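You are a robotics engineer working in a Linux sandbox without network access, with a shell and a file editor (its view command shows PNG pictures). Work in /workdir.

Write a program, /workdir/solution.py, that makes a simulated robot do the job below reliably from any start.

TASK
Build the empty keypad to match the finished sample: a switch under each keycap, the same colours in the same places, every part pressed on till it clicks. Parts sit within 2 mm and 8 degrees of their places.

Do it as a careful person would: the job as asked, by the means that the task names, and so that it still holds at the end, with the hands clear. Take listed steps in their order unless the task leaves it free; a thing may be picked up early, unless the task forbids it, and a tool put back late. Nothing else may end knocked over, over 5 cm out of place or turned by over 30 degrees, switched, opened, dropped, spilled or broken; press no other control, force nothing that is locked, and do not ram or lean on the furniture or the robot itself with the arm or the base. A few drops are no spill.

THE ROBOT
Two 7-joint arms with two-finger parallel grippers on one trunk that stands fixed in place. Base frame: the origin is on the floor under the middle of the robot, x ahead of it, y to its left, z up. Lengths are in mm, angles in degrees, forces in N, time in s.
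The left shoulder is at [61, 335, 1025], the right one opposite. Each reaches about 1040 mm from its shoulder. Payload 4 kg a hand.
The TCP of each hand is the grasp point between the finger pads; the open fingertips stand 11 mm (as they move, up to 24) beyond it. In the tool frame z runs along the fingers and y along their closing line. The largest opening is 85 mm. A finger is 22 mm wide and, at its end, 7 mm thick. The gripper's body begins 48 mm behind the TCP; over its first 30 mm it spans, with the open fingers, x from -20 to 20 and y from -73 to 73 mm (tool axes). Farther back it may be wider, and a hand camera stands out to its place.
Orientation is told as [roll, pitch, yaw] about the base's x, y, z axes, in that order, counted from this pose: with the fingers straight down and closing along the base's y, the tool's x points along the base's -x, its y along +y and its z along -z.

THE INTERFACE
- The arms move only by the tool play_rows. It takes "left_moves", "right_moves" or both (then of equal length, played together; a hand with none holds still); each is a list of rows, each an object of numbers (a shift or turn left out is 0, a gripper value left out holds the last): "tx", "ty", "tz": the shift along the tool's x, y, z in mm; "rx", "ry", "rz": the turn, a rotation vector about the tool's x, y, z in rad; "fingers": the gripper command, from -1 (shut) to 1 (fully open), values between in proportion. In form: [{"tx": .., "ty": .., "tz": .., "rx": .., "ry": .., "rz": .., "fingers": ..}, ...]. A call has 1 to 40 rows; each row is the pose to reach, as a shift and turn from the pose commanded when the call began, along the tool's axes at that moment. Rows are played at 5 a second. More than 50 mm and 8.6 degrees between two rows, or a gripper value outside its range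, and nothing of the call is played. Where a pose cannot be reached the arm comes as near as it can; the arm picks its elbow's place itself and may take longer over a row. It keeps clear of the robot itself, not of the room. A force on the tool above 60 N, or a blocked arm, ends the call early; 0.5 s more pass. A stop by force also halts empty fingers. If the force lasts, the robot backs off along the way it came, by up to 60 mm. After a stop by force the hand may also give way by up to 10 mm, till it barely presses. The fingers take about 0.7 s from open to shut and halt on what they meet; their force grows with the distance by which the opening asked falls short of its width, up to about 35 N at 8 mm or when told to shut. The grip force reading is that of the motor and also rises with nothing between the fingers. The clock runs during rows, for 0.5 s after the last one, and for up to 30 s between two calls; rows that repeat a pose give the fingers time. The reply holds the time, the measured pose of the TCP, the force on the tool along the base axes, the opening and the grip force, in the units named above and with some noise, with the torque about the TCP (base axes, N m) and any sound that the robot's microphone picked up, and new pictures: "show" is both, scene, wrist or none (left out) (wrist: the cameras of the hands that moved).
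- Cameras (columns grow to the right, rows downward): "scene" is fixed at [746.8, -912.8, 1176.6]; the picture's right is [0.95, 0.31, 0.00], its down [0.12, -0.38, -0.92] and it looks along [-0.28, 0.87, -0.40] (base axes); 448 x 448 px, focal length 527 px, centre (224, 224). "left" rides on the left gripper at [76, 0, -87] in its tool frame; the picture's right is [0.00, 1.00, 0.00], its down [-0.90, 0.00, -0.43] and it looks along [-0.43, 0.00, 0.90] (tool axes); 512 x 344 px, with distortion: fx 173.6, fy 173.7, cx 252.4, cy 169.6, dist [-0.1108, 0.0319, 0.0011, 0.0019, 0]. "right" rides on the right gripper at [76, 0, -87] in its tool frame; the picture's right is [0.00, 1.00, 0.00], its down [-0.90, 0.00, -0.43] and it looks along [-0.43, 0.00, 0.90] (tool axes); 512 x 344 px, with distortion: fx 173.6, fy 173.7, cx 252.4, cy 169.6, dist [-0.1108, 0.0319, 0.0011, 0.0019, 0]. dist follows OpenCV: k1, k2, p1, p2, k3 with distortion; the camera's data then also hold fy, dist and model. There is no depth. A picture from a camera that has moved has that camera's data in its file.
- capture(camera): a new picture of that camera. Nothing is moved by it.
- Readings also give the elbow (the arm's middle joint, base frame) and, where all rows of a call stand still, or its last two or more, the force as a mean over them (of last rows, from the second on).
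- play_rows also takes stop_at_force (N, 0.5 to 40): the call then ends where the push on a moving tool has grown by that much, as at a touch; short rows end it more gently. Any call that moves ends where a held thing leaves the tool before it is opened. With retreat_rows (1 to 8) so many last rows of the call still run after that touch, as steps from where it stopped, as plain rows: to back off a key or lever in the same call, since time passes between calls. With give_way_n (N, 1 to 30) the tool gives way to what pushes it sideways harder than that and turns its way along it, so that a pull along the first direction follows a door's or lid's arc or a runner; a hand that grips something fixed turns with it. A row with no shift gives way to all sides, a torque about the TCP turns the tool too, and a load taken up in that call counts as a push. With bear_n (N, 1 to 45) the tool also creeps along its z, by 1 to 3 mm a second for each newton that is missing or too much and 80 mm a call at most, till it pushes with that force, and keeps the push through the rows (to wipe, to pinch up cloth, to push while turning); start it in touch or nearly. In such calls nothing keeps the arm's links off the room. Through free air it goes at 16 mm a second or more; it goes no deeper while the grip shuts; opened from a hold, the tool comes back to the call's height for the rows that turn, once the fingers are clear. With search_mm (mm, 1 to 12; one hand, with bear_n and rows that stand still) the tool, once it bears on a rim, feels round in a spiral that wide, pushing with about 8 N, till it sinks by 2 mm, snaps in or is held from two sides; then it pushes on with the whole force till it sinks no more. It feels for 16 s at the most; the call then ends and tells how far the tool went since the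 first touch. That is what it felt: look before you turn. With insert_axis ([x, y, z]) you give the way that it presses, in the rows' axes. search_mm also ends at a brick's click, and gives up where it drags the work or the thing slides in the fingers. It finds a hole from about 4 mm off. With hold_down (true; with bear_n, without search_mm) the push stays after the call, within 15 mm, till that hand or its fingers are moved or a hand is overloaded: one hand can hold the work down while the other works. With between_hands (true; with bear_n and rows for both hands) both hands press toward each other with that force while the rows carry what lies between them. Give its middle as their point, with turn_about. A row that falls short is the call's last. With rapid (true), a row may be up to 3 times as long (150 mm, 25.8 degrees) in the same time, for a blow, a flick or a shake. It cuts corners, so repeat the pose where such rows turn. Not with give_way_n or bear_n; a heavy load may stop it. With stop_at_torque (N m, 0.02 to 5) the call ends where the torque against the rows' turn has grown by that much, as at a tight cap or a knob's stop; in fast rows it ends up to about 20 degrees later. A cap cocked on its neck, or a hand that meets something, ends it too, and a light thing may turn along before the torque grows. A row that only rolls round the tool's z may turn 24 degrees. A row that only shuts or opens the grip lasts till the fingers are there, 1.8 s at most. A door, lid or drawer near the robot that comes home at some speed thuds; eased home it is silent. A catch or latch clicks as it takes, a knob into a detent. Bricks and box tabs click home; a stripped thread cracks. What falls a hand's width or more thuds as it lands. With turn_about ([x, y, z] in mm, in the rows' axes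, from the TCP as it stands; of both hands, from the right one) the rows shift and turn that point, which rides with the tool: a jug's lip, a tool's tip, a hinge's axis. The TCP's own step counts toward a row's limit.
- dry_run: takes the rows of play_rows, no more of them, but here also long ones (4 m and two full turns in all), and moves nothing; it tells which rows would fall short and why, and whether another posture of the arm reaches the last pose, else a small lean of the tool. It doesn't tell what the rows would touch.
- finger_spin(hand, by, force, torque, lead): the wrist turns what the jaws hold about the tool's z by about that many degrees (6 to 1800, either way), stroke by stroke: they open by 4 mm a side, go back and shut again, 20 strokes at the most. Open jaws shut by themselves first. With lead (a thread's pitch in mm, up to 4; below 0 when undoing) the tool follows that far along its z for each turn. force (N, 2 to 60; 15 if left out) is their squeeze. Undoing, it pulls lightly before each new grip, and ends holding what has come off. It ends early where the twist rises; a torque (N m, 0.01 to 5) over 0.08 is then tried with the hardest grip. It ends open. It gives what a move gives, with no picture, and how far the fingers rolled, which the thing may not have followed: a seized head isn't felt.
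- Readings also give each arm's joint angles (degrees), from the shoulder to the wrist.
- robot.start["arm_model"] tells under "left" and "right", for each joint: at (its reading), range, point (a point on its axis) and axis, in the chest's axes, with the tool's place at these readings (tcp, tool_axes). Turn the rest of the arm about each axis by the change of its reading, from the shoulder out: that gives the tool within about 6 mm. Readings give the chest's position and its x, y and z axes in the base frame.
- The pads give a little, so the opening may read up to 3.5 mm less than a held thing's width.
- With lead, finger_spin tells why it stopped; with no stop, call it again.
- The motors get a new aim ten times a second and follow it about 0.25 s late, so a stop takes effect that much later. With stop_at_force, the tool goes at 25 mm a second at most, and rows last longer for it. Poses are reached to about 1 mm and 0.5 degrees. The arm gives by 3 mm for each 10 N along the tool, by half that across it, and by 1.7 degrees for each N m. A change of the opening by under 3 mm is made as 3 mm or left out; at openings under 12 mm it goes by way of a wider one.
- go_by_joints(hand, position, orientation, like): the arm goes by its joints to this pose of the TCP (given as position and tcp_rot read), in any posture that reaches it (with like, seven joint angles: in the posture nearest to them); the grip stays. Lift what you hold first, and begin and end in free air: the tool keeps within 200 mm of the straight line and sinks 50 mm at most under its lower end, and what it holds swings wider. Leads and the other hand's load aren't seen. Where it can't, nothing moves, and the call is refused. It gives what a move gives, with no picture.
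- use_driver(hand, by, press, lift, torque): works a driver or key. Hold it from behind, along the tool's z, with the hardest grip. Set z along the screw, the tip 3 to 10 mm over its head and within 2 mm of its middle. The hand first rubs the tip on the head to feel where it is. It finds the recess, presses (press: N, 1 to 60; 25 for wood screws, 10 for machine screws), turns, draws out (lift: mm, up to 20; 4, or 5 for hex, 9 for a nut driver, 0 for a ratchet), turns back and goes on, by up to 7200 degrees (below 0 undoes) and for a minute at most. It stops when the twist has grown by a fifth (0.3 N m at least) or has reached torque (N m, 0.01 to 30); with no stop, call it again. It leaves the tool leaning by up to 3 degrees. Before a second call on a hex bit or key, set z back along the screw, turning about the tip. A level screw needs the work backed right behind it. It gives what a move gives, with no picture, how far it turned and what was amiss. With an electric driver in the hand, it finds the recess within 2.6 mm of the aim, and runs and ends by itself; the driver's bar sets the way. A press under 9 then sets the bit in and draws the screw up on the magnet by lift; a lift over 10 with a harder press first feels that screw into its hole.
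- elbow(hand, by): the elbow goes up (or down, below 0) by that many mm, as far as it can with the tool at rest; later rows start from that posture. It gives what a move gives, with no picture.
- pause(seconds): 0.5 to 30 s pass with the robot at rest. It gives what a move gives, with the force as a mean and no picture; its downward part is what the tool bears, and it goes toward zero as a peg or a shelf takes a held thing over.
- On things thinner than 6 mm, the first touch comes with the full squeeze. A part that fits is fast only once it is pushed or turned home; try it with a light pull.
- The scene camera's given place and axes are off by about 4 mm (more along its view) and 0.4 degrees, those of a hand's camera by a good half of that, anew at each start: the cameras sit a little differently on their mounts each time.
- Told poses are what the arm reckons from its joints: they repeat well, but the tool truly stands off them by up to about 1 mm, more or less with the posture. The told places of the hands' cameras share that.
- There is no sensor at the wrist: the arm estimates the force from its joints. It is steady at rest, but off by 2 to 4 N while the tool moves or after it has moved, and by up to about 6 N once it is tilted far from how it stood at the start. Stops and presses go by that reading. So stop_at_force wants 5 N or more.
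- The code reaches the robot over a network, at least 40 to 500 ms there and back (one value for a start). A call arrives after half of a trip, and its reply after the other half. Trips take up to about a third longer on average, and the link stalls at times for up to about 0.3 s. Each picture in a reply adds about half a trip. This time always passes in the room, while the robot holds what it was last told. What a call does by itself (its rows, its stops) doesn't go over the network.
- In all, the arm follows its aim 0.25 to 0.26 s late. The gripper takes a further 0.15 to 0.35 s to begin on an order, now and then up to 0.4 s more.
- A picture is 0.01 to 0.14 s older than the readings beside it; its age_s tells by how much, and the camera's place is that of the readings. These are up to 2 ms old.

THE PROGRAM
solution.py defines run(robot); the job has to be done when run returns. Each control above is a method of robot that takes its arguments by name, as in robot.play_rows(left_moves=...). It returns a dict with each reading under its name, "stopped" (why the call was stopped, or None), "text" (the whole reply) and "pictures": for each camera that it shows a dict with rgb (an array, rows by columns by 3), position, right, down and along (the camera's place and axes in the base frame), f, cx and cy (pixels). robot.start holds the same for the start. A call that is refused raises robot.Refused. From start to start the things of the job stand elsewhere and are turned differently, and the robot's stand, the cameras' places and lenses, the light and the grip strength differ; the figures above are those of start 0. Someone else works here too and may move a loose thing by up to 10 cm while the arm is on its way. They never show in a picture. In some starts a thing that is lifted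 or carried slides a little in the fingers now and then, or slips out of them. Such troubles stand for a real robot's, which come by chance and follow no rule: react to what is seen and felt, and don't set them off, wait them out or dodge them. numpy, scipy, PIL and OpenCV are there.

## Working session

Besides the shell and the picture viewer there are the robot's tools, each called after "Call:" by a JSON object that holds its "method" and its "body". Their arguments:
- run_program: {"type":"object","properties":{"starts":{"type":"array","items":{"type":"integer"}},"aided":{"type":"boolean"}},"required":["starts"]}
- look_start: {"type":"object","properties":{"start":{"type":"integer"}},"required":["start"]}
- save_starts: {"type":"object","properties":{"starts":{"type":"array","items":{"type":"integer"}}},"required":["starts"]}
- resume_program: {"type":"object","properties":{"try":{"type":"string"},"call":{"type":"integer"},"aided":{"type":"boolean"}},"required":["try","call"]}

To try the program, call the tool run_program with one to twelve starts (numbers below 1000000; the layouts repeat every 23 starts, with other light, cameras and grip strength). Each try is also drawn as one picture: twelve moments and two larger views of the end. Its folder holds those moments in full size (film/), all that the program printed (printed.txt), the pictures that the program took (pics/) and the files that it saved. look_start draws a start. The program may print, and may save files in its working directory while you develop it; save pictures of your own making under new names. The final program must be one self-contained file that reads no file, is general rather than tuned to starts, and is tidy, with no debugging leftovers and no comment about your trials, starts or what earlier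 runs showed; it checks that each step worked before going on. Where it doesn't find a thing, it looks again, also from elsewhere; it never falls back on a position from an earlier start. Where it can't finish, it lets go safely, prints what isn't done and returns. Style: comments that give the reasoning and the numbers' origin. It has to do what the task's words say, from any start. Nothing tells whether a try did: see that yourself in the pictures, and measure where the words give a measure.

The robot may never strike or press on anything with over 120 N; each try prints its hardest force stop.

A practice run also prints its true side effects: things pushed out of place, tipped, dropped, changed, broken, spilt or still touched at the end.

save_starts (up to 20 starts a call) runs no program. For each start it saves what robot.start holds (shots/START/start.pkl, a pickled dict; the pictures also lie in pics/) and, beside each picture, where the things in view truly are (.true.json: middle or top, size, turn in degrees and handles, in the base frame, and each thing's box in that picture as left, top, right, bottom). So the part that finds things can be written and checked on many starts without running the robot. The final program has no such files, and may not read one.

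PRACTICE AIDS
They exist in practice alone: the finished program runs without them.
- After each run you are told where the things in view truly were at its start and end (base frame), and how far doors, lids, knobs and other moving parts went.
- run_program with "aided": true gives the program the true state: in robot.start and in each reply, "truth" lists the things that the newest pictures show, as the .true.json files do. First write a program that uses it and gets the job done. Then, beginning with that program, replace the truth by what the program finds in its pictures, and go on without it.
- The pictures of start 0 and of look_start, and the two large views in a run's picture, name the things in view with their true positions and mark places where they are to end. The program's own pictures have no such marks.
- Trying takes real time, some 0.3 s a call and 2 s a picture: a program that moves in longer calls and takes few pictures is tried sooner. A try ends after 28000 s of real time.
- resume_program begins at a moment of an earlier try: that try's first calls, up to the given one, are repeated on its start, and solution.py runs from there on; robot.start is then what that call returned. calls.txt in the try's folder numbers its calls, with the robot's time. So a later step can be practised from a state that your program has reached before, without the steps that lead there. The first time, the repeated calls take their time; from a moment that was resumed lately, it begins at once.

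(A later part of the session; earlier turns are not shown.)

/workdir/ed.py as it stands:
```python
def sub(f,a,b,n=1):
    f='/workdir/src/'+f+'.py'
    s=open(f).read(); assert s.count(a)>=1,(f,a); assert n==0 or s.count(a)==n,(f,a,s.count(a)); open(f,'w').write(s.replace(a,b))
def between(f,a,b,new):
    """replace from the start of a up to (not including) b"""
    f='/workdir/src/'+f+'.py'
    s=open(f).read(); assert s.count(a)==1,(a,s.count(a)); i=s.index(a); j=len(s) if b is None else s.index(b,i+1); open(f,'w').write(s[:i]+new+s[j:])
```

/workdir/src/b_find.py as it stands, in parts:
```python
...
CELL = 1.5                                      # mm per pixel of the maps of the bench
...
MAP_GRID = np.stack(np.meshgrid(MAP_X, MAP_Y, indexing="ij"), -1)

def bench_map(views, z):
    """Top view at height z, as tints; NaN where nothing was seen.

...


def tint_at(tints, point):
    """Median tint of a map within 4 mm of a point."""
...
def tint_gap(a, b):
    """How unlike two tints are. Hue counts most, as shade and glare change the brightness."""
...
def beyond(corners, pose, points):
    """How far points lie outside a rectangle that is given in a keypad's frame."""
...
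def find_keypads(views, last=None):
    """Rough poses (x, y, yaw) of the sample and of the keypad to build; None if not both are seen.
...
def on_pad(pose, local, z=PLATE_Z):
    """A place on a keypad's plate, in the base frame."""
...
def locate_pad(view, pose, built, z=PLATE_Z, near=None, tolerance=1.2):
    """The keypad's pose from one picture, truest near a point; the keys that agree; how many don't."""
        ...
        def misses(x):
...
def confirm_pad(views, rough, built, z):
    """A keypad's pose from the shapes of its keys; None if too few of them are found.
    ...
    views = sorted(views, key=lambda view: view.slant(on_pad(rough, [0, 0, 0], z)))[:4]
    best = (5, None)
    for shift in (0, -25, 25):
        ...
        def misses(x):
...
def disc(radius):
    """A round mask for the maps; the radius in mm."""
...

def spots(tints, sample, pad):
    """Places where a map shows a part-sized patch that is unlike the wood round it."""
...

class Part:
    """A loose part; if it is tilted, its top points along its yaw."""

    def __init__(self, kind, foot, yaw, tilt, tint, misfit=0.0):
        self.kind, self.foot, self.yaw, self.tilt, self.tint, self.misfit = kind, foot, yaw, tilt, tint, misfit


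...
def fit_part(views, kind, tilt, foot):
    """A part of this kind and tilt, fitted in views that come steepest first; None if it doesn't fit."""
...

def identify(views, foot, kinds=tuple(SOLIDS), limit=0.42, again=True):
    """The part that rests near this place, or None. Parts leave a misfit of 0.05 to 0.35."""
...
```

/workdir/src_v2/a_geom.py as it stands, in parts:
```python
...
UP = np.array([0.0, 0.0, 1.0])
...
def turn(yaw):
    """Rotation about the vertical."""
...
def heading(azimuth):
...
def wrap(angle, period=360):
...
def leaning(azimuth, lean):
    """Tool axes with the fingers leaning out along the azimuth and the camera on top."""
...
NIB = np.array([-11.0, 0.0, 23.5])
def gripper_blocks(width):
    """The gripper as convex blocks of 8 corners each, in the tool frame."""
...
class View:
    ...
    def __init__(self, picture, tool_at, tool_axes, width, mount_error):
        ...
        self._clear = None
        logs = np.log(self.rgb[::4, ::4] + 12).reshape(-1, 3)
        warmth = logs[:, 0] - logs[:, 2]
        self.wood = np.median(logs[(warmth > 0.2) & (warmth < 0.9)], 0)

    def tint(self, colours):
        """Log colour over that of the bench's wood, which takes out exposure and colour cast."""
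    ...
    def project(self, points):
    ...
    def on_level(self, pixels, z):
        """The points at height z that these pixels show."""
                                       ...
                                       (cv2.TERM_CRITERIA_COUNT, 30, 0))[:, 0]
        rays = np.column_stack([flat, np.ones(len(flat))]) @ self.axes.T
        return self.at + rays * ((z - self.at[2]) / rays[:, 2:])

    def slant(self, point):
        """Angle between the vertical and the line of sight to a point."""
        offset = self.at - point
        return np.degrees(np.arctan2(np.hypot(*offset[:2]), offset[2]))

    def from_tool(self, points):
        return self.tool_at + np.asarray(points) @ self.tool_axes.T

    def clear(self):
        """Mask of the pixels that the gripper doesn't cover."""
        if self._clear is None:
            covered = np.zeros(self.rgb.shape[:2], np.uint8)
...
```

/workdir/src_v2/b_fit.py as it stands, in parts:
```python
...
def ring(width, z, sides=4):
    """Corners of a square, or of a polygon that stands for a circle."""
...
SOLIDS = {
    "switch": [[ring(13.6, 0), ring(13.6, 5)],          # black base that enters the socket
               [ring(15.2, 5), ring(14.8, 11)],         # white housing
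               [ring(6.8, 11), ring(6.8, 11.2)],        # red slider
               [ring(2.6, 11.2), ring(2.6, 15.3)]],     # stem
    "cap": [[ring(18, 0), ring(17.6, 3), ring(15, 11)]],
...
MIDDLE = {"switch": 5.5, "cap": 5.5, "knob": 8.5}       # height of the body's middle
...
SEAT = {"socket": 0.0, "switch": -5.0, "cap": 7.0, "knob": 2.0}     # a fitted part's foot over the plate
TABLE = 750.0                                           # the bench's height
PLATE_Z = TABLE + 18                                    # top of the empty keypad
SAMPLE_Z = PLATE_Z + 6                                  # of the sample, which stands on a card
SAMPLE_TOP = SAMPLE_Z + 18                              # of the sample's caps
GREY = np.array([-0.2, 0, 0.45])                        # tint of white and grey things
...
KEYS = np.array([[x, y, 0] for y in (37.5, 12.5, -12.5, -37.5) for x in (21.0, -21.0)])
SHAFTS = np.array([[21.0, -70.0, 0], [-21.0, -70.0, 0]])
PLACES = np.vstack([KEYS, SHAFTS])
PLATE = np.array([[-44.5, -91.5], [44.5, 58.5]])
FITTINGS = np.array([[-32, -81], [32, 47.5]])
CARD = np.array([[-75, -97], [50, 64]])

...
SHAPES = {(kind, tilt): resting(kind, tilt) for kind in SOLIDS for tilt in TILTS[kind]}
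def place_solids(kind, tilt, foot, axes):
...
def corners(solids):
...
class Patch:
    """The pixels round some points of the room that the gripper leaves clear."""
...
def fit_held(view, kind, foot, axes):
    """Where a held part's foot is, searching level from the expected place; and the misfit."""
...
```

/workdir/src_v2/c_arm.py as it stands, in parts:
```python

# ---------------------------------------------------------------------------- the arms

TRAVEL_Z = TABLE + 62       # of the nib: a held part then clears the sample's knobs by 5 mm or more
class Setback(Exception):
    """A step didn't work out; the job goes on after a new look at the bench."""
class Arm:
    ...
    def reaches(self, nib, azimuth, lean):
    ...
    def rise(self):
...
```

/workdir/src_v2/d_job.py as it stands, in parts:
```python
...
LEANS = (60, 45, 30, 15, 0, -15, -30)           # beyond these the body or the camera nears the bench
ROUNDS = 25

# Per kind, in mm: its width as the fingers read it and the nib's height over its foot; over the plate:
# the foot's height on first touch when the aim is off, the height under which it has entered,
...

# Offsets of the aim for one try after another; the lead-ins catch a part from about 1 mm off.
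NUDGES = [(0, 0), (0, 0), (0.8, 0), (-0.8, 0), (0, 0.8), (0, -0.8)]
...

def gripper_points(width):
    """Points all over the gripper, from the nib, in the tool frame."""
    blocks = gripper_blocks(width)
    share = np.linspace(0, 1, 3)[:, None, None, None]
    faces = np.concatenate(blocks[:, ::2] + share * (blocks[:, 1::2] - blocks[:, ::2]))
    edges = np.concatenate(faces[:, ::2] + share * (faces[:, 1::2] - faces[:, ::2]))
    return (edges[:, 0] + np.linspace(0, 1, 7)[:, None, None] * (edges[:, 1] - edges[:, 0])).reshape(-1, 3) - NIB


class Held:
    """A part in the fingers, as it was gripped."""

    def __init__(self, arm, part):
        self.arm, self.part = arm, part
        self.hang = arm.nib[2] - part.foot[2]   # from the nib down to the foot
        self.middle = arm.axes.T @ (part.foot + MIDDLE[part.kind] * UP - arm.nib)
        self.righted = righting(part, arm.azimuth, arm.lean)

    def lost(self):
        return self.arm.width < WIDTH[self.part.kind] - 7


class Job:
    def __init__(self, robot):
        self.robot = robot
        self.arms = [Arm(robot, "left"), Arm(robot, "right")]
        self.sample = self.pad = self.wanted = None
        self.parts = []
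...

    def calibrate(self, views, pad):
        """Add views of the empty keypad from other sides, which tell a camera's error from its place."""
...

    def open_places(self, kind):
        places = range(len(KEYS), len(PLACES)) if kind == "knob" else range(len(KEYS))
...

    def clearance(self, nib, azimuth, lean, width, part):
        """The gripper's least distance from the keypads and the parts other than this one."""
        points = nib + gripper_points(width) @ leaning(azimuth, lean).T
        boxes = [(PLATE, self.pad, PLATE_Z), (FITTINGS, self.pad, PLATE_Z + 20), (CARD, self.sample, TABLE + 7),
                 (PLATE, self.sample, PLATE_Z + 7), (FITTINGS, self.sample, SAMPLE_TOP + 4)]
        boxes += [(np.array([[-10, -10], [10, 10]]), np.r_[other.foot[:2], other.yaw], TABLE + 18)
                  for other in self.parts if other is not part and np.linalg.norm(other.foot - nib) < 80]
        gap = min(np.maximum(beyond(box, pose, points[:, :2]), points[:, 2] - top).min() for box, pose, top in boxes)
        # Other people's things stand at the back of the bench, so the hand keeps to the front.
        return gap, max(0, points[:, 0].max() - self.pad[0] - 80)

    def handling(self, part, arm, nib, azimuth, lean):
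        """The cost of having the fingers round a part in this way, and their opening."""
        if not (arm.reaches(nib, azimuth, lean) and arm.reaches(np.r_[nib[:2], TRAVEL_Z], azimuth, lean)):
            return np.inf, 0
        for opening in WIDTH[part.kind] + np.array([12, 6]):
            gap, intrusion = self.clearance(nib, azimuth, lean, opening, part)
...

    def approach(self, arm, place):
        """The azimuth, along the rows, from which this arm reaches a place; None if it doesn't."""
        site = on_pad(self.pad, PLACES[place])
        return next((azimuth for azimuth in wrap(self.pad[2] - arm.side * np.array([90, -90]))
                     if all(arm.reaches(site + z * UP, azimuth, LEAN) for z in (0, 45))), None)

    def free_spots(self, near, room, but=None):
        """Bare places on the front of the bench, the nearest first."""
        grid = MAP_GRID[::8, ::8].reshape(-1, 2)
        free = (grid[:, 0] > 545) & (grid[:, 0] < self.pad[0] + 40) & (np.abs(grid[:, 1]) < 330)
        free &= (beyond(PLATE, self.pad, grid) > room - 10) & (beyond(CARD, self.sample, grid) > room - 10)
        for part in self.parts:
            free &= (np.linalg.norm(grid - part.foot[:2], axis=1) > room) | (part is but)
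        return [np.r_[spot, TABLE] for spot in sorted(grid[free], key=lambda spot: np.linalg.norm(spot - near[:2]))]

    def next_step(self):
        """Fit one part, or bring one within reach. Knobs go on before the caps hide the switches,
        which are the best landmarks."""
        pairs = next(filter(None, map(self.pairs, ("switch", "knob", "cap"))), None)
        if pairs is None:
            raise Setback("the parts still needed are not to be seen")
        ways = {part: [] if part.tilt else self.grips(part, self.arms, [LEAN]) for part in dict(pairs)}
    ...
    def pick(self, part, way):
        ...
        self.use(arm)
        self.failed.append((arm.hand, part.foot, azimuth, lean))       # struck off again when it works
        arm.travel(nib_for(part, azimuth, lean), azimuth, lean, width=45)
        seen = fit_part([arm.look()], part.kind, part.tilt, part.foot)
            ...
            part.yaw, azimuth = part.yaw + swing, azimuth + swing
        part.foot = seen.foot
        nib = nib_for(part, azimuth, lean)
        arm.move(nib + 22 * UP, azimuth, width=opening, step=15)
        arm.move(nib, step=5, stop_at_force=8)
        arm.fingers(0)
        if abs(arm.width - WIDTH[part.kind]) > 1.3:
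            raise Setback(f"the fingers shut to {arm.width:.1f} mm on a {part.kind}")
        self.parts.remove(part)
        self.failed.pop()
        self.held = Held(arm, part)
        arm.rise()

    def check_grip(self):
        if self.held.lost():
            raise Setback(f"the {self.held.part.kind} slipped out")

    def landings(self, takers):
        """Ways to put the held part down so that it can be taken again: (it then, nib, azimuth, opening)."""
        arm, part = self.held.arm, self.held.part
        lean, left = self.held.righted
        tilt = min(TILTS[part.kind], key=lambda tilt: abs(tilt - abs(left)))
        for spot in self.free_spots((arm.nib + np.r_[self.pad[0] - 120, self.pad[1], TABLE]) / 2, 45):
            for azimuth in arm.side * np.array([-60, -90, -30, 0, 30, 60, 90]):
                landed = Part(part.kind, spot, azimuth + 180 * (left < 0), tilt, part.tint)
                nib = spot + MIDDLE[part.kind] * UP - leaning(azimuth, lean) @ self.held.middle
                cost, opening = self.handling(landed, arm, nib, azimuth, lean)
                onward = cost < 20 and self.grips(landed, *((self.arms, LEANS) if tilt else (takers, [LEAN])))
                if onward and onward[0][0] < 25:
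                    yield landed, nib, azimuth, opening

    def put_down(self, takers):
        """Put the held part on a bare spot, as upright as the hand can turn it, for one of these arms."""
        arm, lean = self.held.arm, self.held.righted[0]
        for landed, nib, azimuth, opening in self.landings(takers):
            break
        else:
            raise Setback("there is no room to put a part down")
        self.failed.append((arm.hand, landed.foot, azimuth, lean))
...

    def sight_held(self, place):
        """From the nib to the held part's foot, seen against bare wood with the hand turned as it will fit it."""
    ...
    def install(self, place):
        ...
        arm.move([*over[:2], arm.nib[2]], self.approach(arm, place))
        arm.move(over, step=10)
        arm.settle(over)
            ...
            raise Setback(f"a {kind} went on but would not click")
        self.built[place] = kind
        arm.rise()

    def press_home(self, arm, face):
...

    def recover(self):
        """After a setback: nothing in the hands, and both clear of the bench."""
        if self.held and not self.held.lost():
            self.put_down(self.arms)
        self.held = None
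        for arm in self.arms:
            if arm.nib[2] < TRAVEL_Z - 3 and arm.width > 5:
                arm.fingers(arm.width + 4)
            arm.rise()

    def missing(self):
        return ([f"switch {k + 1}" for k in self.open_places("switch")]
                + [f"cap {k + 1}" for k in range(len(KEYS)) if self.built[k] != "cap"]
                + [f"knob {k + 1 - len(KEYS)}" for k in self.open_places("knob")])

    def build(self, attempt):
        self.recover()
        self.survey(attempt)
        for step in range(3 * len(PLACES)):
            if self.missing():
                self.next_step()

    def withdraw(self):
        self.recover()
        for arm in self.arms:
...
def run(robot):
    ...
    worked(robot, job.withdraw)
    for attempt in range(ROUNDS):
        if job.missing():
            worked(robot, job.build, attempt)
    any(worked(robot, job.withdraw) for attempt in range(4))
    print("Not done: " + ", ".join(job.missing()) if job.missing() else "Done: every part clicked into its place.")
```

View /workdir/v/a.png

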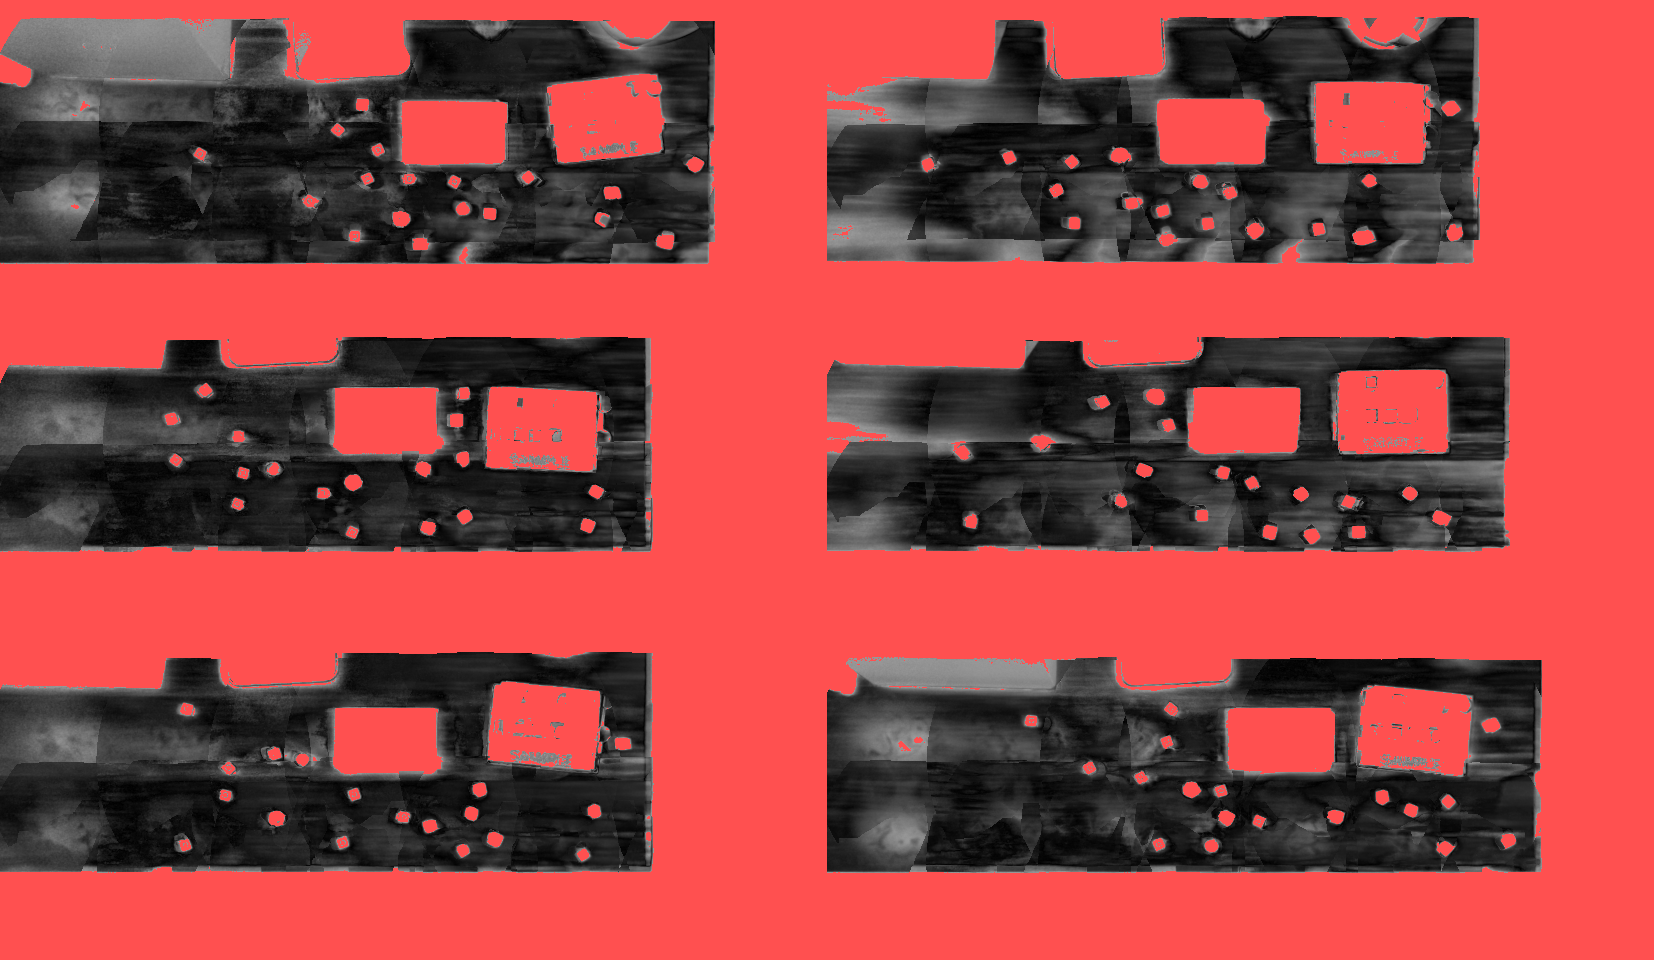

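```bash
cd /workdir; export OMP_NUM_THREADS=1; python3 - <<'E'
from ed import *
# ---- View
sub('a_geom','''        rays = np.column_stack([flat, np.ones(len(flat))]) @ self.axes.T
        return self.at + rays * ((z - self.at[2]) / rays[:, 2:])
''','''        rays = np.column_stack([flat, np.ones(len(flat))]) @ self.axes.T
        return (self.at + rays * ((z - self.at[2]) / rays[:, 2:])).reshape(*pixels.shape[:-1], 3)

    def sample(self, image, points):
        """An image of this view at a grid of points; NaN where they are hidden or seen too flatly."""
        offset = self.at - points
        steep = np.hypot(offset[..., 0], offset[..., 1]) < 1.2 * offset[..., 2]     # up to 50 degrees' slant
        flat = np.full((*steep.shape, 2), -9, np.float32)
        flat[steep] = self.project(points[steep])
        values = cv2.remap(image, flat, None, cv2.INTER_LINEAR, borderMode=cv2.BORDER_REPLICATE)
        clear = cv2.erode(np.uint8(self.clear()), np.ones((7, 7), np.uint8))
        values[cv2.remap(clear, flat, None, cv2.INTER_NEAREST) == 0] = np.nan
        return values
''')
sub('a_geom','''        logs = np.log(self.rgb[::4, ::4] + 12).reshape(-1, 3)
        warmth = logs[:, 0] - logs[:, 2]
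        self.wood = np.median(logs[(warmth > 0.2) & (warmth < 0.9)], 0)
''','''        logs = np.log(self.rgb[::4, ::4] + 12).reshape(-1, 3)
        warmth = logs[:, 0] - logs[:, 2]
        self.wood = np.median(logs[(warmth > 0.2) & (warmth < 0.9)], 0)
''')
between('b_find','def bench_map(','def tint_at(','''def level(z):
    return np.dstack([MAP_GRID, np.full(MAP_GRID.shape[:2], z)])


def bench_map(views, z):
    """Top view at height z, as tints; NaN where nothing was seen.

    The median over the views drops glare and the hand's shadow, which move with the camera."""
    layers = np.sort([view.sample(view.tint(view.rgb), level(z)) for view in views], 0)     # NaN sorts last
    count = np.isfinite(layers).sum(0, keepdims=True)
    middle = [np.take_along_axis(layers, np.maximum(k, 0), 0)[0] for k in ((count - 1) // 2, count // 2)]
    return (middle[0] + middle[1]) / 2


''')
between('b_find','def spots(','class Part:','''def unlike_wood(tints):
    """From 0 for bare wood to 1; grain and glare stay under 0.6."""
    return np.clip(np.nan_to_num(tint_gap(tints, 0), nan=1) / 0.35, 0, 1).astype(np.float32)


def spots(tints, sample, pad):
    """Cells where a map shows a part-sized patch that is unlike the wood round it, the clearest first."""
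    odd = unlike_wood(tints)
    odd[(beyond(CARD, sample, MAP_GRID) < 3) | (beyond(PLATE, pad, MAP_GRID) < 3)] = 1
    small = cv2.morphologyEx(odd, cv2.MORPH_TOPHAT, disc(18))      # drops the floor and all large things
    score = cv2.filter2D(small, -1, np.float32(disc(8)) / disc(8).sum())
    return sorted(zip(*np.nonzero((score == cv2.dilate(score, disc(13))) & (score > 0.22))), key=lambda at: -score[at])


def room_map(tints, parts):
    """Each cell's distance from the bench's edge and from all that stands on it, but for these parts."""
    taken = cv2.morphologyEx(np.uint8(unlike_wood(tints) > 0.6), cv2.MORPH_OPEN, disc(3))
    for part in parts:
        taken[np.linalg.norm(MAP_GRID - part.foot[:2], axis=2) < 20] = 0
    return cv2.distanceTransform(1 - taken, cv2.DIST_L2, 5) * CELL


''')
sub('b_find','''    def __init__(self, kind, foot, yaw, tilt, tint, misfit=0.0):
        self.kind, self.foot, self.yaw, self.tilt, self.tint, self.misfit = kind, foot, yaw, tilt, tint, misfit
''','''    def __init__(self, kind, foot, yaw=0.0, tilt=0, tint=GREY, misfit=0.0, places=()):
        self.kind, self.foot, self.yaw, self.tilt, self.tint, self.misfit = kind, foot, yaw, tilt, tint, misfit
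        self.places = places                    # where it may go

    def outline(self):
        return corners(place_solids(self.kind, self.tilt, self.foot, turn(self.yaw)))
''')
between('b_find','def identify(','# ---------------------------------------------------------------------------- the arms','''def identify(views, foot, shapes, limit, again=True):
    """The part of one of these shapes that rests near this place, or None."""
    views = [view for view in sorted(views, key=lambda view: view.slant(foot))
             if view.slant(foot) < 55 and Patch(view, ring(22, 5) + foot, 4).seen > 0.9][:5]
    found = []
    for kind, tilt in sorted(shapes, key=lambda shape: shape[1] % 180):
        if not views or (tilt % 180 and any(part.misfit < 0.12 for part in found)):
            break
        found += filter(None, [fit_part(views if tilt % 180 else views[:3], kind, tilt, foot)])
    part = min(found, key=lambda part: part.misfit, default=None)
    if part and again and part.misfit > 0.2 and np.linalg.norm(part.foot - foot) > 3:
        return identify(views, part.foot, shapes, limit, again=False)
    return part if part and part.misfit + 0.1 * (len(views) == 1) < limit else None


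def find_parts(views, cells, room):
    """The parts at these cells of the map; room is the first look's, or None.

    Upright parts leave a misfit of up to 0.28, a lying knob up to 0.43, and other things 0.35 or more
    as an upright part. So only what lies where the bench was bare may count as a tipped part."""
    parts, tried = [], []
    for cell in cells:
        foot = level(TABLE)[cell]
        if all(np.linalg.norm(foot - other) > 10 for other in tried):
            new = room is not None and room[cell] > 3
            shapes, limit = (SHAPES, 0.46) if new else ([(kind, 0) for kind in SOLIDS], 0.34)
            parts += filter(None, [identify(views, foot, shapes, limit)])
            tried.append(foot)
    parts.sort(key=lambda part: part.misfit)
    return [part for k, part in enumerate(parts)
            if all(np.linalg.norm(part.foot - other.foot) > 10 for other in parts[:k])]


def change(then, now, moves, known):
    """Per pixel, from 0 to 1: whether it shows something new; NaN on the known parts.

    then and now are views from one place; moves are the keypads' poses then and now."""
    points = now.on_level(np.indices(now.rgb.shape[1::-1]).T, PLATE_Z)
    references = [then.sample(then.tint(then.rgb), on_pad(before, (points - on_pad(after, 0 * UP)) @ turn(after[2])))
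                  for before, after in moves]
    gaps = [tint_gap(now.tint(now.rgb), reference) for reference in [0] + references]      # wood isn't new
    mask = np.zeros(now.rgb.shape[:2], np.uint8)
    for part in known:
        cv2.fillConvexPoly(mask, cv2.convexHull(np.int32(now.project(part.outline()).clip(-999, 999).round())), 1)
    mask = cv2.dilate(mask, np.ones((3, 3), np.uint8))
    return np.where(mask, np.nan, np.clip(np.min(gaps, 0) / 0.25, 0, 1)).astype(np.float32)


def find_stray(views, changes):
    """The middle of a new part-sized thing: the point that looks changed from all sides. Or None."""
    best = (0.4, None)
    for z in TABLE + np.arange(6, 56, 3):
        layers = np.array([view.sample(image, level(z)) for view, image in zip(views, changes)])
        changed, seen = (cv2.filter2D(np.float32(total), -1, np.float32(disc(7)) / disc(7).sum())
                         for total in (np.nansum(layers, 0), np.isfinite(layers).sum(0)))
        score = changed / (seen + 1)            # what one view alone shows may be a shadow
        cell = np.unravel_index(score.argmax(), score.shape)
        if score[cell] > best[0]:
            best = (score[cell], level(z)[cell])
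    return best[1]


''')
sub('b_find','best = (5, None)','best = (4, None)')
sub('b_fit','FITTINGS = np.array([[-32, -81], [32, 47.5]])\n','')

# ---- job
between('d_job','ROUNDS = 25','# Per kind','''PATIENCE = 10               # rounds in a row that may pass without a part being fitted

''')
sub('d_job','''# Offsets of the aim''','''# Width and height over the plate of what stands at a place, for keeping the fingers clear of it.
BULK = {"switch": (15, 10.5), "cap": (16, 18), "knob": (20, 19), "shaft": (6, 15)}

# Offsets of the aim''')
between('d_job','def gripper_points(','class Job:','''def gripper_points(width):
    """Points all over the gripper, from the nib, in the tool frame."""
    blocks = gripper_blocks(width)
    for count in (3, 6, 10):                    # fill in between the corners along y, x and z
        share = np.linspace(0, 1, count)[:, None, None, None]
        blocks = np.concatenate(blocks[:, ::2] + share * (blocks[:, 1::2] - blocks[:, ::2]))
    return blocks[:, 0] - NIB


def square(width):
    return np.array([[-width, -width], [width, width]]) / 2


class Held:
    """A part in the fingers, as it was gripped."""

    def __init__(self, arm, part):
        self.arm, self.part = arm, part
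        self.hang = arm.nib[2] - part.foot[2]   # from the nib down to the foot
        self.middle = arm.axes.T @ (part.foot + MIDDLE[part.kind] * UP - arm.nib)
        self.righted = righting(part, arm.azimuth, arm.lean)


''')
between('d_job','        self.sample = self.pad = self.wanted = None','    def calibrate(self, views, pad):','''        self.sample = self.pad = None           # the keypads' poses
        self.wanted = None                      # the tint at each place of the sample
        self.first = None                       # the first look: its tour, its views, the keypads' poses
        self.room = None                        # see room_map
        self.parts = []
        self.built = [None] * len(PLACES)       # the last part that clicked in at each place
        self.held = None
        self.failed = []                        # grips: (hand, foot, azimuth, lean)
        self.misses = [0] * len(PLACES)
        self.refused = []                       # (place, tint): went on there, but wouldn't click

    def needed(self, kind):
        """The places that still lack a part of this kind."""
        places = range(len(KEYS), len(PLACES)) if kind == "knob" else range(len(KEYS))
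        return [k for k in places if self.built[k] not in (kind, "cap")]

    def missing(self):
        return [f"the {kind} at place {k + 1}" for kind in SOLIDS for k in self.needed(kind)]

    # ------------------------------------------------------------------------ looking

    def use(self, arm):
        for other in self.arms:
            if other is not arm:
                other.rest()

    def picture_bench(self, tour):
        """Each hand's views of its half of the bench; three tours look from slightly different places."""
        dx, dy, z = [(0, 0, 85), (-25, 55, 100), (15, -45, 75)][tour % 3]
        views = {}
        for arm in self.arms:
            self.use(arm)
            views[arm.hand] = []
            for x, y in ((510, 400), (510, 230), (510, 60), (665, 60), (665, 230), (665, 400)):
                arm.travel([x + dx, (y + dy) * arm.side], 0, 15, width=85, z=TABLE + z)
                views[arm.hand].append(arm.look())
        return views

    def survey(self, tour):
        """Find the keypads and the loose parts anew."""
        by_hand = self.picture_bench(tour)
        views = sum(by_hand.values(), [])
        poses = find_keypads(views, None if self.first is None else [self.sample, self.pad])
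        if poses is None:
            raise Setback("the two keypads are not to be seen")
        if self.first is None:
            self.calibrate(by_hand, poses[1])
            poses = find_keypads(views, [poses[0], self.pad]) or poses
        sample = confirm_pad(views, poses[0], ["cap"] * len(KEYS), SAMPLE_Z)
        pad = confirm_pad(views, poses[1], self.built, PLATE_Z)
        if sample is None or pad is None:
            raise Setback("the keypads' keys are not seen well enough")
        self.sample, self.pad = sample, pad
        if self.first is None:
            colours = bench_map(views, SAMPLE_TOP)
            self.wanted = [tint_at(colours, place) for place in on_pad(sample, PLACES)]
        tints = bench_map(views, TABLE + 11)
        found = find_parts(views, spots(tints, sample, pad), self.room)
        self.parts = [part for kind in SOLIDS for part in self.match([p for p in found if p.kind == kind], kind)]
        if self.first is None:
            self.first, self.room = (tour, views, (sample, pad)), room_map(tints, self.parts)

    def match(self, parts, kind):
        """Those of the parts that the open places need. Matching all at once settles near colours."""
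        places = self.needed(kind)
        if kind == "switch":
            for part in parts:
                part.places = places
            return parts[:len(places)]
        gaps = np.array([tint_gap(part.tint, self.wanted[place]) + part.misfit / 4
                         + sum(k == place and tint_gap(part.tint, tint) < 0.1 for k, tint in self.refused) / 5
                         for part in parts for place in places]).reshape(len(parts), len(places))
        for i, j in zip(*linear_sum_assignment(np.minimum(gaps, 0.8))):
            if gaps[i, j] < 0.8:
                parts[i].places = [places[j]]
        return [part for part in parts if part.places]

    def seek_stray(self):
        """Where a part lies that has fallen on or against something; None if none is seen.

        There its shape is hard to fit, but it shows when the first pictures are taken again."""
        tour, first_views, first_poses = self.first
        views = sum(self.picture_bench(tour).values(), [])
        known = list(self.parts)
        for kind, site in zip(self.built, on_pad(self.pad, PLACES)):
            for fitted in ("switch", "cap") if kind == "cap" else filter(None, [kind]):
                known.append(Part(fitted, site + SEAT[fitted] * UP, self.pad[2]))
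        moves = list(zip(first_poses, (self.sample, self.pad)))
        return find_stray(views, [change(then, now, moves, known) for then, now in zip(first_views, views)])

''')
between('d_job','    def open_places(','    def handling(','''    def clearance(self, nib, azimuth, lean, width, part):
        """The gripper's least distance from the keypads and the parts other than this one."""
        points = nib + gripper_points(width) @ leaning(azimuth, lean).T
        boxes = [(PLATE, self.pad, PLATE_Z), (CARD, self.sample, TABLE + 7), (PLATE, self.sample, SAMPLE_Z + 1)]
        boxes += [(square(20), np.r_[other.foot[:2], other.yaw], TABLE + 18)
                  for other in self.parts if other is not part and np.linalg.norm(other.foot - nib) < 80]
        for pose, z, kinds in ((self.pad, PLATE_Z, self.built[:len(KEYS)] + [k or "shaft" for k in self.built[len(KEYS):]]),
                               (self.sample, SAMPLE_Z + 1, ["cap"] * len(KEYS) + ["knob"] * len(SHAFTS))):
            boxes += [(square(BULK[kind][0]), np.r_[site[:2], pose[2]], z + BULK[kind][1])
                      for kind, site in zip(kinds, on_pad(pose, PLACES)) if kind and np.linalg.norm(site - nib) < 90]
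        low = points[points[:, 2] < max(nib[2] + 10, SAMPLE_TOP + 10)]
        gap = min(np.maximum(beyond(box, pose, low[:, :2]), low[:, 2] - top).min() for box, pose, top in boxes)
        # Other people's things stand at the back of the bench, so the hand keeps to the front.
        return gap, max(0, points[:, 0].max() - self.pad[0] - 80)

''')
between('d_job','    def approach(','    def next_step(','''    def approach(self, arm, place):
        """The hand comes along the rows: its azimuth less the keypad's yaw; None if it doesn't reach."""
        site = on_pad(self.pad, PLACES[place])
        return next((quarter for quarter in (-90 * arm.side, 90 * arm.side)
                     if all(arm.reaches(site + z * UP, wrap(self.pad[2] + quarter), LEAN) for z in (0, 45))), None)

    def free_spots(self, near, room):
        """Bare places on the bench, no farther back than the keypad; the nearest first."""
        grid = MAP_GRID[::8, ::8][self.room[::8, ::8] > room - 10]
        free = (grid[:, 0] < self.pad[0] + 40) & (np.abs(grid[:, 1]) < 330)
        free &= (beyond(PLATE, self.pad, grid) > room - 10) & (beyond(CARD, self.sample, grid) > room - 10)
        for part in self.parts:
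            free &= np.linalg.norm(grid - part.foot[:2], axis=1) > room
        return [np.r_[spot, TABLE] for spot in sorted(grid[free], key=lambda spot: np.linalg.norm(spot - near[:2]))]

    def pairs(self, kind):
        """Which loose part of this kind may go to which place now."""
        return [(part, place) for part in self.parts if part.kind == kind for place in part.places
                if self.built[place] == ("switch" if kind == "cap" else None)]

''')
between('d_job','        part.foot = seen.foot\n','    def landings(','''        part.foot = seen.foot
        self.grasp(part, arm, azimuth, opening, tolerance=1.3)
        self.parts.remove(part)
        arm.rise()

    def grasp(self, part, arm, azimuth, opening, tolerance):
        nib = nib_for(part, azimuth, arm.lean)
        arm.move(nib + 22 * UP, azimuth, width=opening, step=15)
        arm.move(nib, step=5, stop_at_force=8)
        arm.fingers(0)
        if abs(arm.width - WIDTH[part.kind]) > tolerance:
            raise Setback(f"the fingers shut to {arm.width:.1f} mm on a {part.kind}")
        self.held = Held(arm, part)

    def retrieve(self, middle):
        """Lift a stray part into the open. It is gripped like the largest part, a knob,
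        as low as the fingers can shut without touching a keypad."""
        stray = Part("knob", np.r_[middle[:2], max(TABLE - 2, middle[2] - 9)])
        for lift in range(7):
            for cost, arm, azimuth, lean, opening in self.grips(stray, self.arms, LEANS[:4]):
                nib = nib_for(stray, azimuth, lean)
                if cost < 400 and all(self.clearance(nib, azimuth, lean, width, stray)[0] > 0.7
                                      for width in (opening, 16, 2)):
                    self.use(arm)
                    self.failed.append((arm.hand, stray.foot, azimuth, lean))
                    arm.travel(nib, azimuth, lean, width=opening, z=max(TRAVEL_Z, nib[2] + 25))
                    self.grasp(stray, arm, azimuth, opening, tolerance=12)
                    arm.move(arm.nib + 15 * UP, step=5)
                    self.put_down(self.arms)
                    raise Setback("a stray part has been put in the open")
            stray.foot[2] += 2

    def check_grip(self):
        if self.held.arm.width < 8:             # no part is thinner than 11 mm
            raise Setback(f"the {self.held.part.kind} slipped")

''')
sub('d_job','''        self.failed.append((arm.hand, part.foot, azimuth, lean))       # struck off again when it works
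''','''        self.failed.append((arm.hand, part.foot, azimuth, lean))       # struck off again when it works
''')
sub('d_job','''        self.parts.remove(part)
        arm.rise()
''','''        self.parts.remove(part)
        self.failed.pop()
        arm.rise()
''')
sub('d_job','tilt, part.tint)\n','tilt, part.tint, places=part.places)\n')
between('d_job','    def sight_held(','        arm.move(over, step=10)','''    def sight_held(self, site, azimuth):
        """From the nib to the held part's foot, seen against bare wood with the hand turned as it will fit it."""
        arm, part = self.held.arm, self.held.part
        for spot in self.free_spots(site, 36):
            if arm.reaches(np.r_[spot[:2], TRAVEL_Z], azimuth, LEAN):
                arm.travel(spot, azimuth, LEAN)
                view = arm.look()
                self.check_grip()
                return fit_held(view, part.kind, arm.nib - self.held.hang * UP, turn(azimuth))[0] - arm.nib
        raise Setback("there is no bare spot to look at a held part")

    def sight_place(self, arm, place, azimuth):
        """Where a place is now: the keypad is loose. The picture is taken from just behind it,
        so that it shares the errors of the camera and the arm with that of the held part."""
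        site = on_pad(self.pad, PLACES[place])
        for behind in (26, 60):
            arm.travel(site - behind * heading(azimuth), azimuth, LEAN)
            pose, agreed, others = locate_pad(arm.look(), self.pad, self.built, near=site)
            if len(agreed) >= 2 and others <= len(agreed) / 3:
                self.pad = pose
                return on_pad(pose, PLACES[place])
        raise Setback("the keypad is not where it was")

    def install(self, place):
        arm, part, hang = self.held.arm, self.held.part, self.held.hang
        kind, clicks, quarter = part.kind, arm.clicks, self.approach(arm, place)
        to_foot = self.sight_held(on_pad(self.pad, PLACES[place]), wrap(self.pad[2] + quarter))
        site = self.sight_place(arm, place, arm.azimuth)
        over = site + [*NUDGES[self.misses[place] % len(NUDGES)], RIM[kind] + 4] - to_foot
        arm.move([*over[:2], arm.nib[2]], wrap(self.pad[2] + quarter))
''')
sub('d_job','''        self.built[place] = kind
        arm.rise()
''','''        self.built[place] = kind
        arm.move([*arm.nib[:2], TRAVEL_Z], width=WIDTH[kind] + 7, step=15)
''')
between('d_job','    def recover(self):','    def withdraw(','''    def recover(self):
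        """After a setback: nothing in the hands, and both clear of the bench."""
        if self.held:
            self.held.arm.fingers(0)
            if self.held.arm.width > 2:
                self.put_down(self.arms)
        self.held = None
        for arm in self.arms:
            if arm.nib[2] < TRAVEL_Z - 3 and arm.width > 5:
                arm.fingers(arm.width + 4)
            arm.rise()

    def build(self, tour):
        self.recover()
        self.survey(tour)
        if len(self.parts) < len(self.missing()) and tour > self.first[0]:
            middle = self.seek_stray()
            if middle is not None:
                self.retrieve(middle)
        for step in range(3 * len(PLACES)):
            if self.missing():
                self.next_step()

''')
between('d_job','    for attempt in range(ROUNDS):','    any(worked(','''    tour = idle = 0
    while job.missing() and idle < PATIENCE:
        before = job.missing()
        worked(robot, job.build, tour)
        tour, idle = tour + 1, idle + 1 if job.missing() == before else 0
''')
E
sed -n '/def next_step/,/def pick/p' src/d_job.py; sed -n '/def put_down/,/def sight_held/p' src/d_job.py
```

```text
    def next_step(self):
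        """Fit one part, or bring one within reach. Knobs go on before the caps hide the switches,
        which are the best landmarks."""
        pairs = next(filter(None, map(self.pairs, ("switch", "knob", "cap"))), None)
        if pairs is None:
            raise Setback("the parts still needed are not to be seen")
        ways = {part: [] if part.tilt else self.grips(part, self.arms, [LEAN]) for part in dict(pairs)}
        able = {place: [arm for arm in self.arms if self.approach(arm, place) is not None] for part, place in pairs}
        # Places that only one arm reaches get the first choice of parts; changing arms takes time.
        direct = [(way[0] + 30 * way[1].resting + 50 * len(able[place]) + part.misfit * 50 + place, part, place, way)
                  for part, place in pairs for way in ways[part] if way[1] in able[place] and way[0] < 50]
        if direct:
            part, place, way = min(direct, key=lambda choice: choice[0])[1:]
            self.pick(part, way)
            self.install(place)
            return
        relays = [(way, part, place) for part, place in pairs if able[place]
                  for way in self.grips(part, self.arms, LEANS)[:1]]
        if not relays:
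            raise Setback("the parts or places left are out of reach")
        way, part, place = min(relays, key=lambda choice: choice[0][0])
        self.pick(part, way)
        self.put_down(able[place])
        if part.tilt:
            raise Setback(f"a tipped {part.kind} has been turned, and may have fallen either way")

    # ------------------------------------------------------------------------ handling

    def pick(self, part, way):
    def put_down(self, takers):
        """Put the held part on a bare spot, as upright as the hand can turn it, for one of these arms."""
        arm, lean = self.held.arm, self.held.righted[0]
        for landed, nib, azimuth, opening in self.landings(takers):
            break
        else:
            raise Setback("there is no room to put a part down")
        self.failed.append((arm.hand, landed.foot, azimuth, lean))
        arm.travel(nib, azimuth, lean)
        arm.move([*nib[:2], TABLE + 24], step=15)
        arm.touch_down(28)
        self.check_grip()
        arm.fingers(opening)
        self.held = None
        self.failed.pop()
        self.parts.append(landed)
        arm.rise()

    def sight_held(self, place):Traceback (most recent call last):
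  File "<stdin>", line 73, in <module>
  File "/workdir/ed.py", line 7, in between
    s=open(f).read(); assert s.count(a)==1,(a,s.count(a)); i=s.index(a); j=len(s) if b is None else s.index(b,i+1); open(f,'w').write(s[:i]+new+s[j:])
                                                                                                    ~~~~~~~^^^^^^^
ValueError: substring not found
```

```bash
ls -t /tmp/bash_jobs.1000 | head -3; ls /tmp/bash_jobs.1000/$(ls -t /tmp/bash_jobs.1000 | sed -n 2p)
```

```text
da397ec9be87
1b2c217253f2
dee87a1ced43
pid
rc
stderr
stdout
waiter
```

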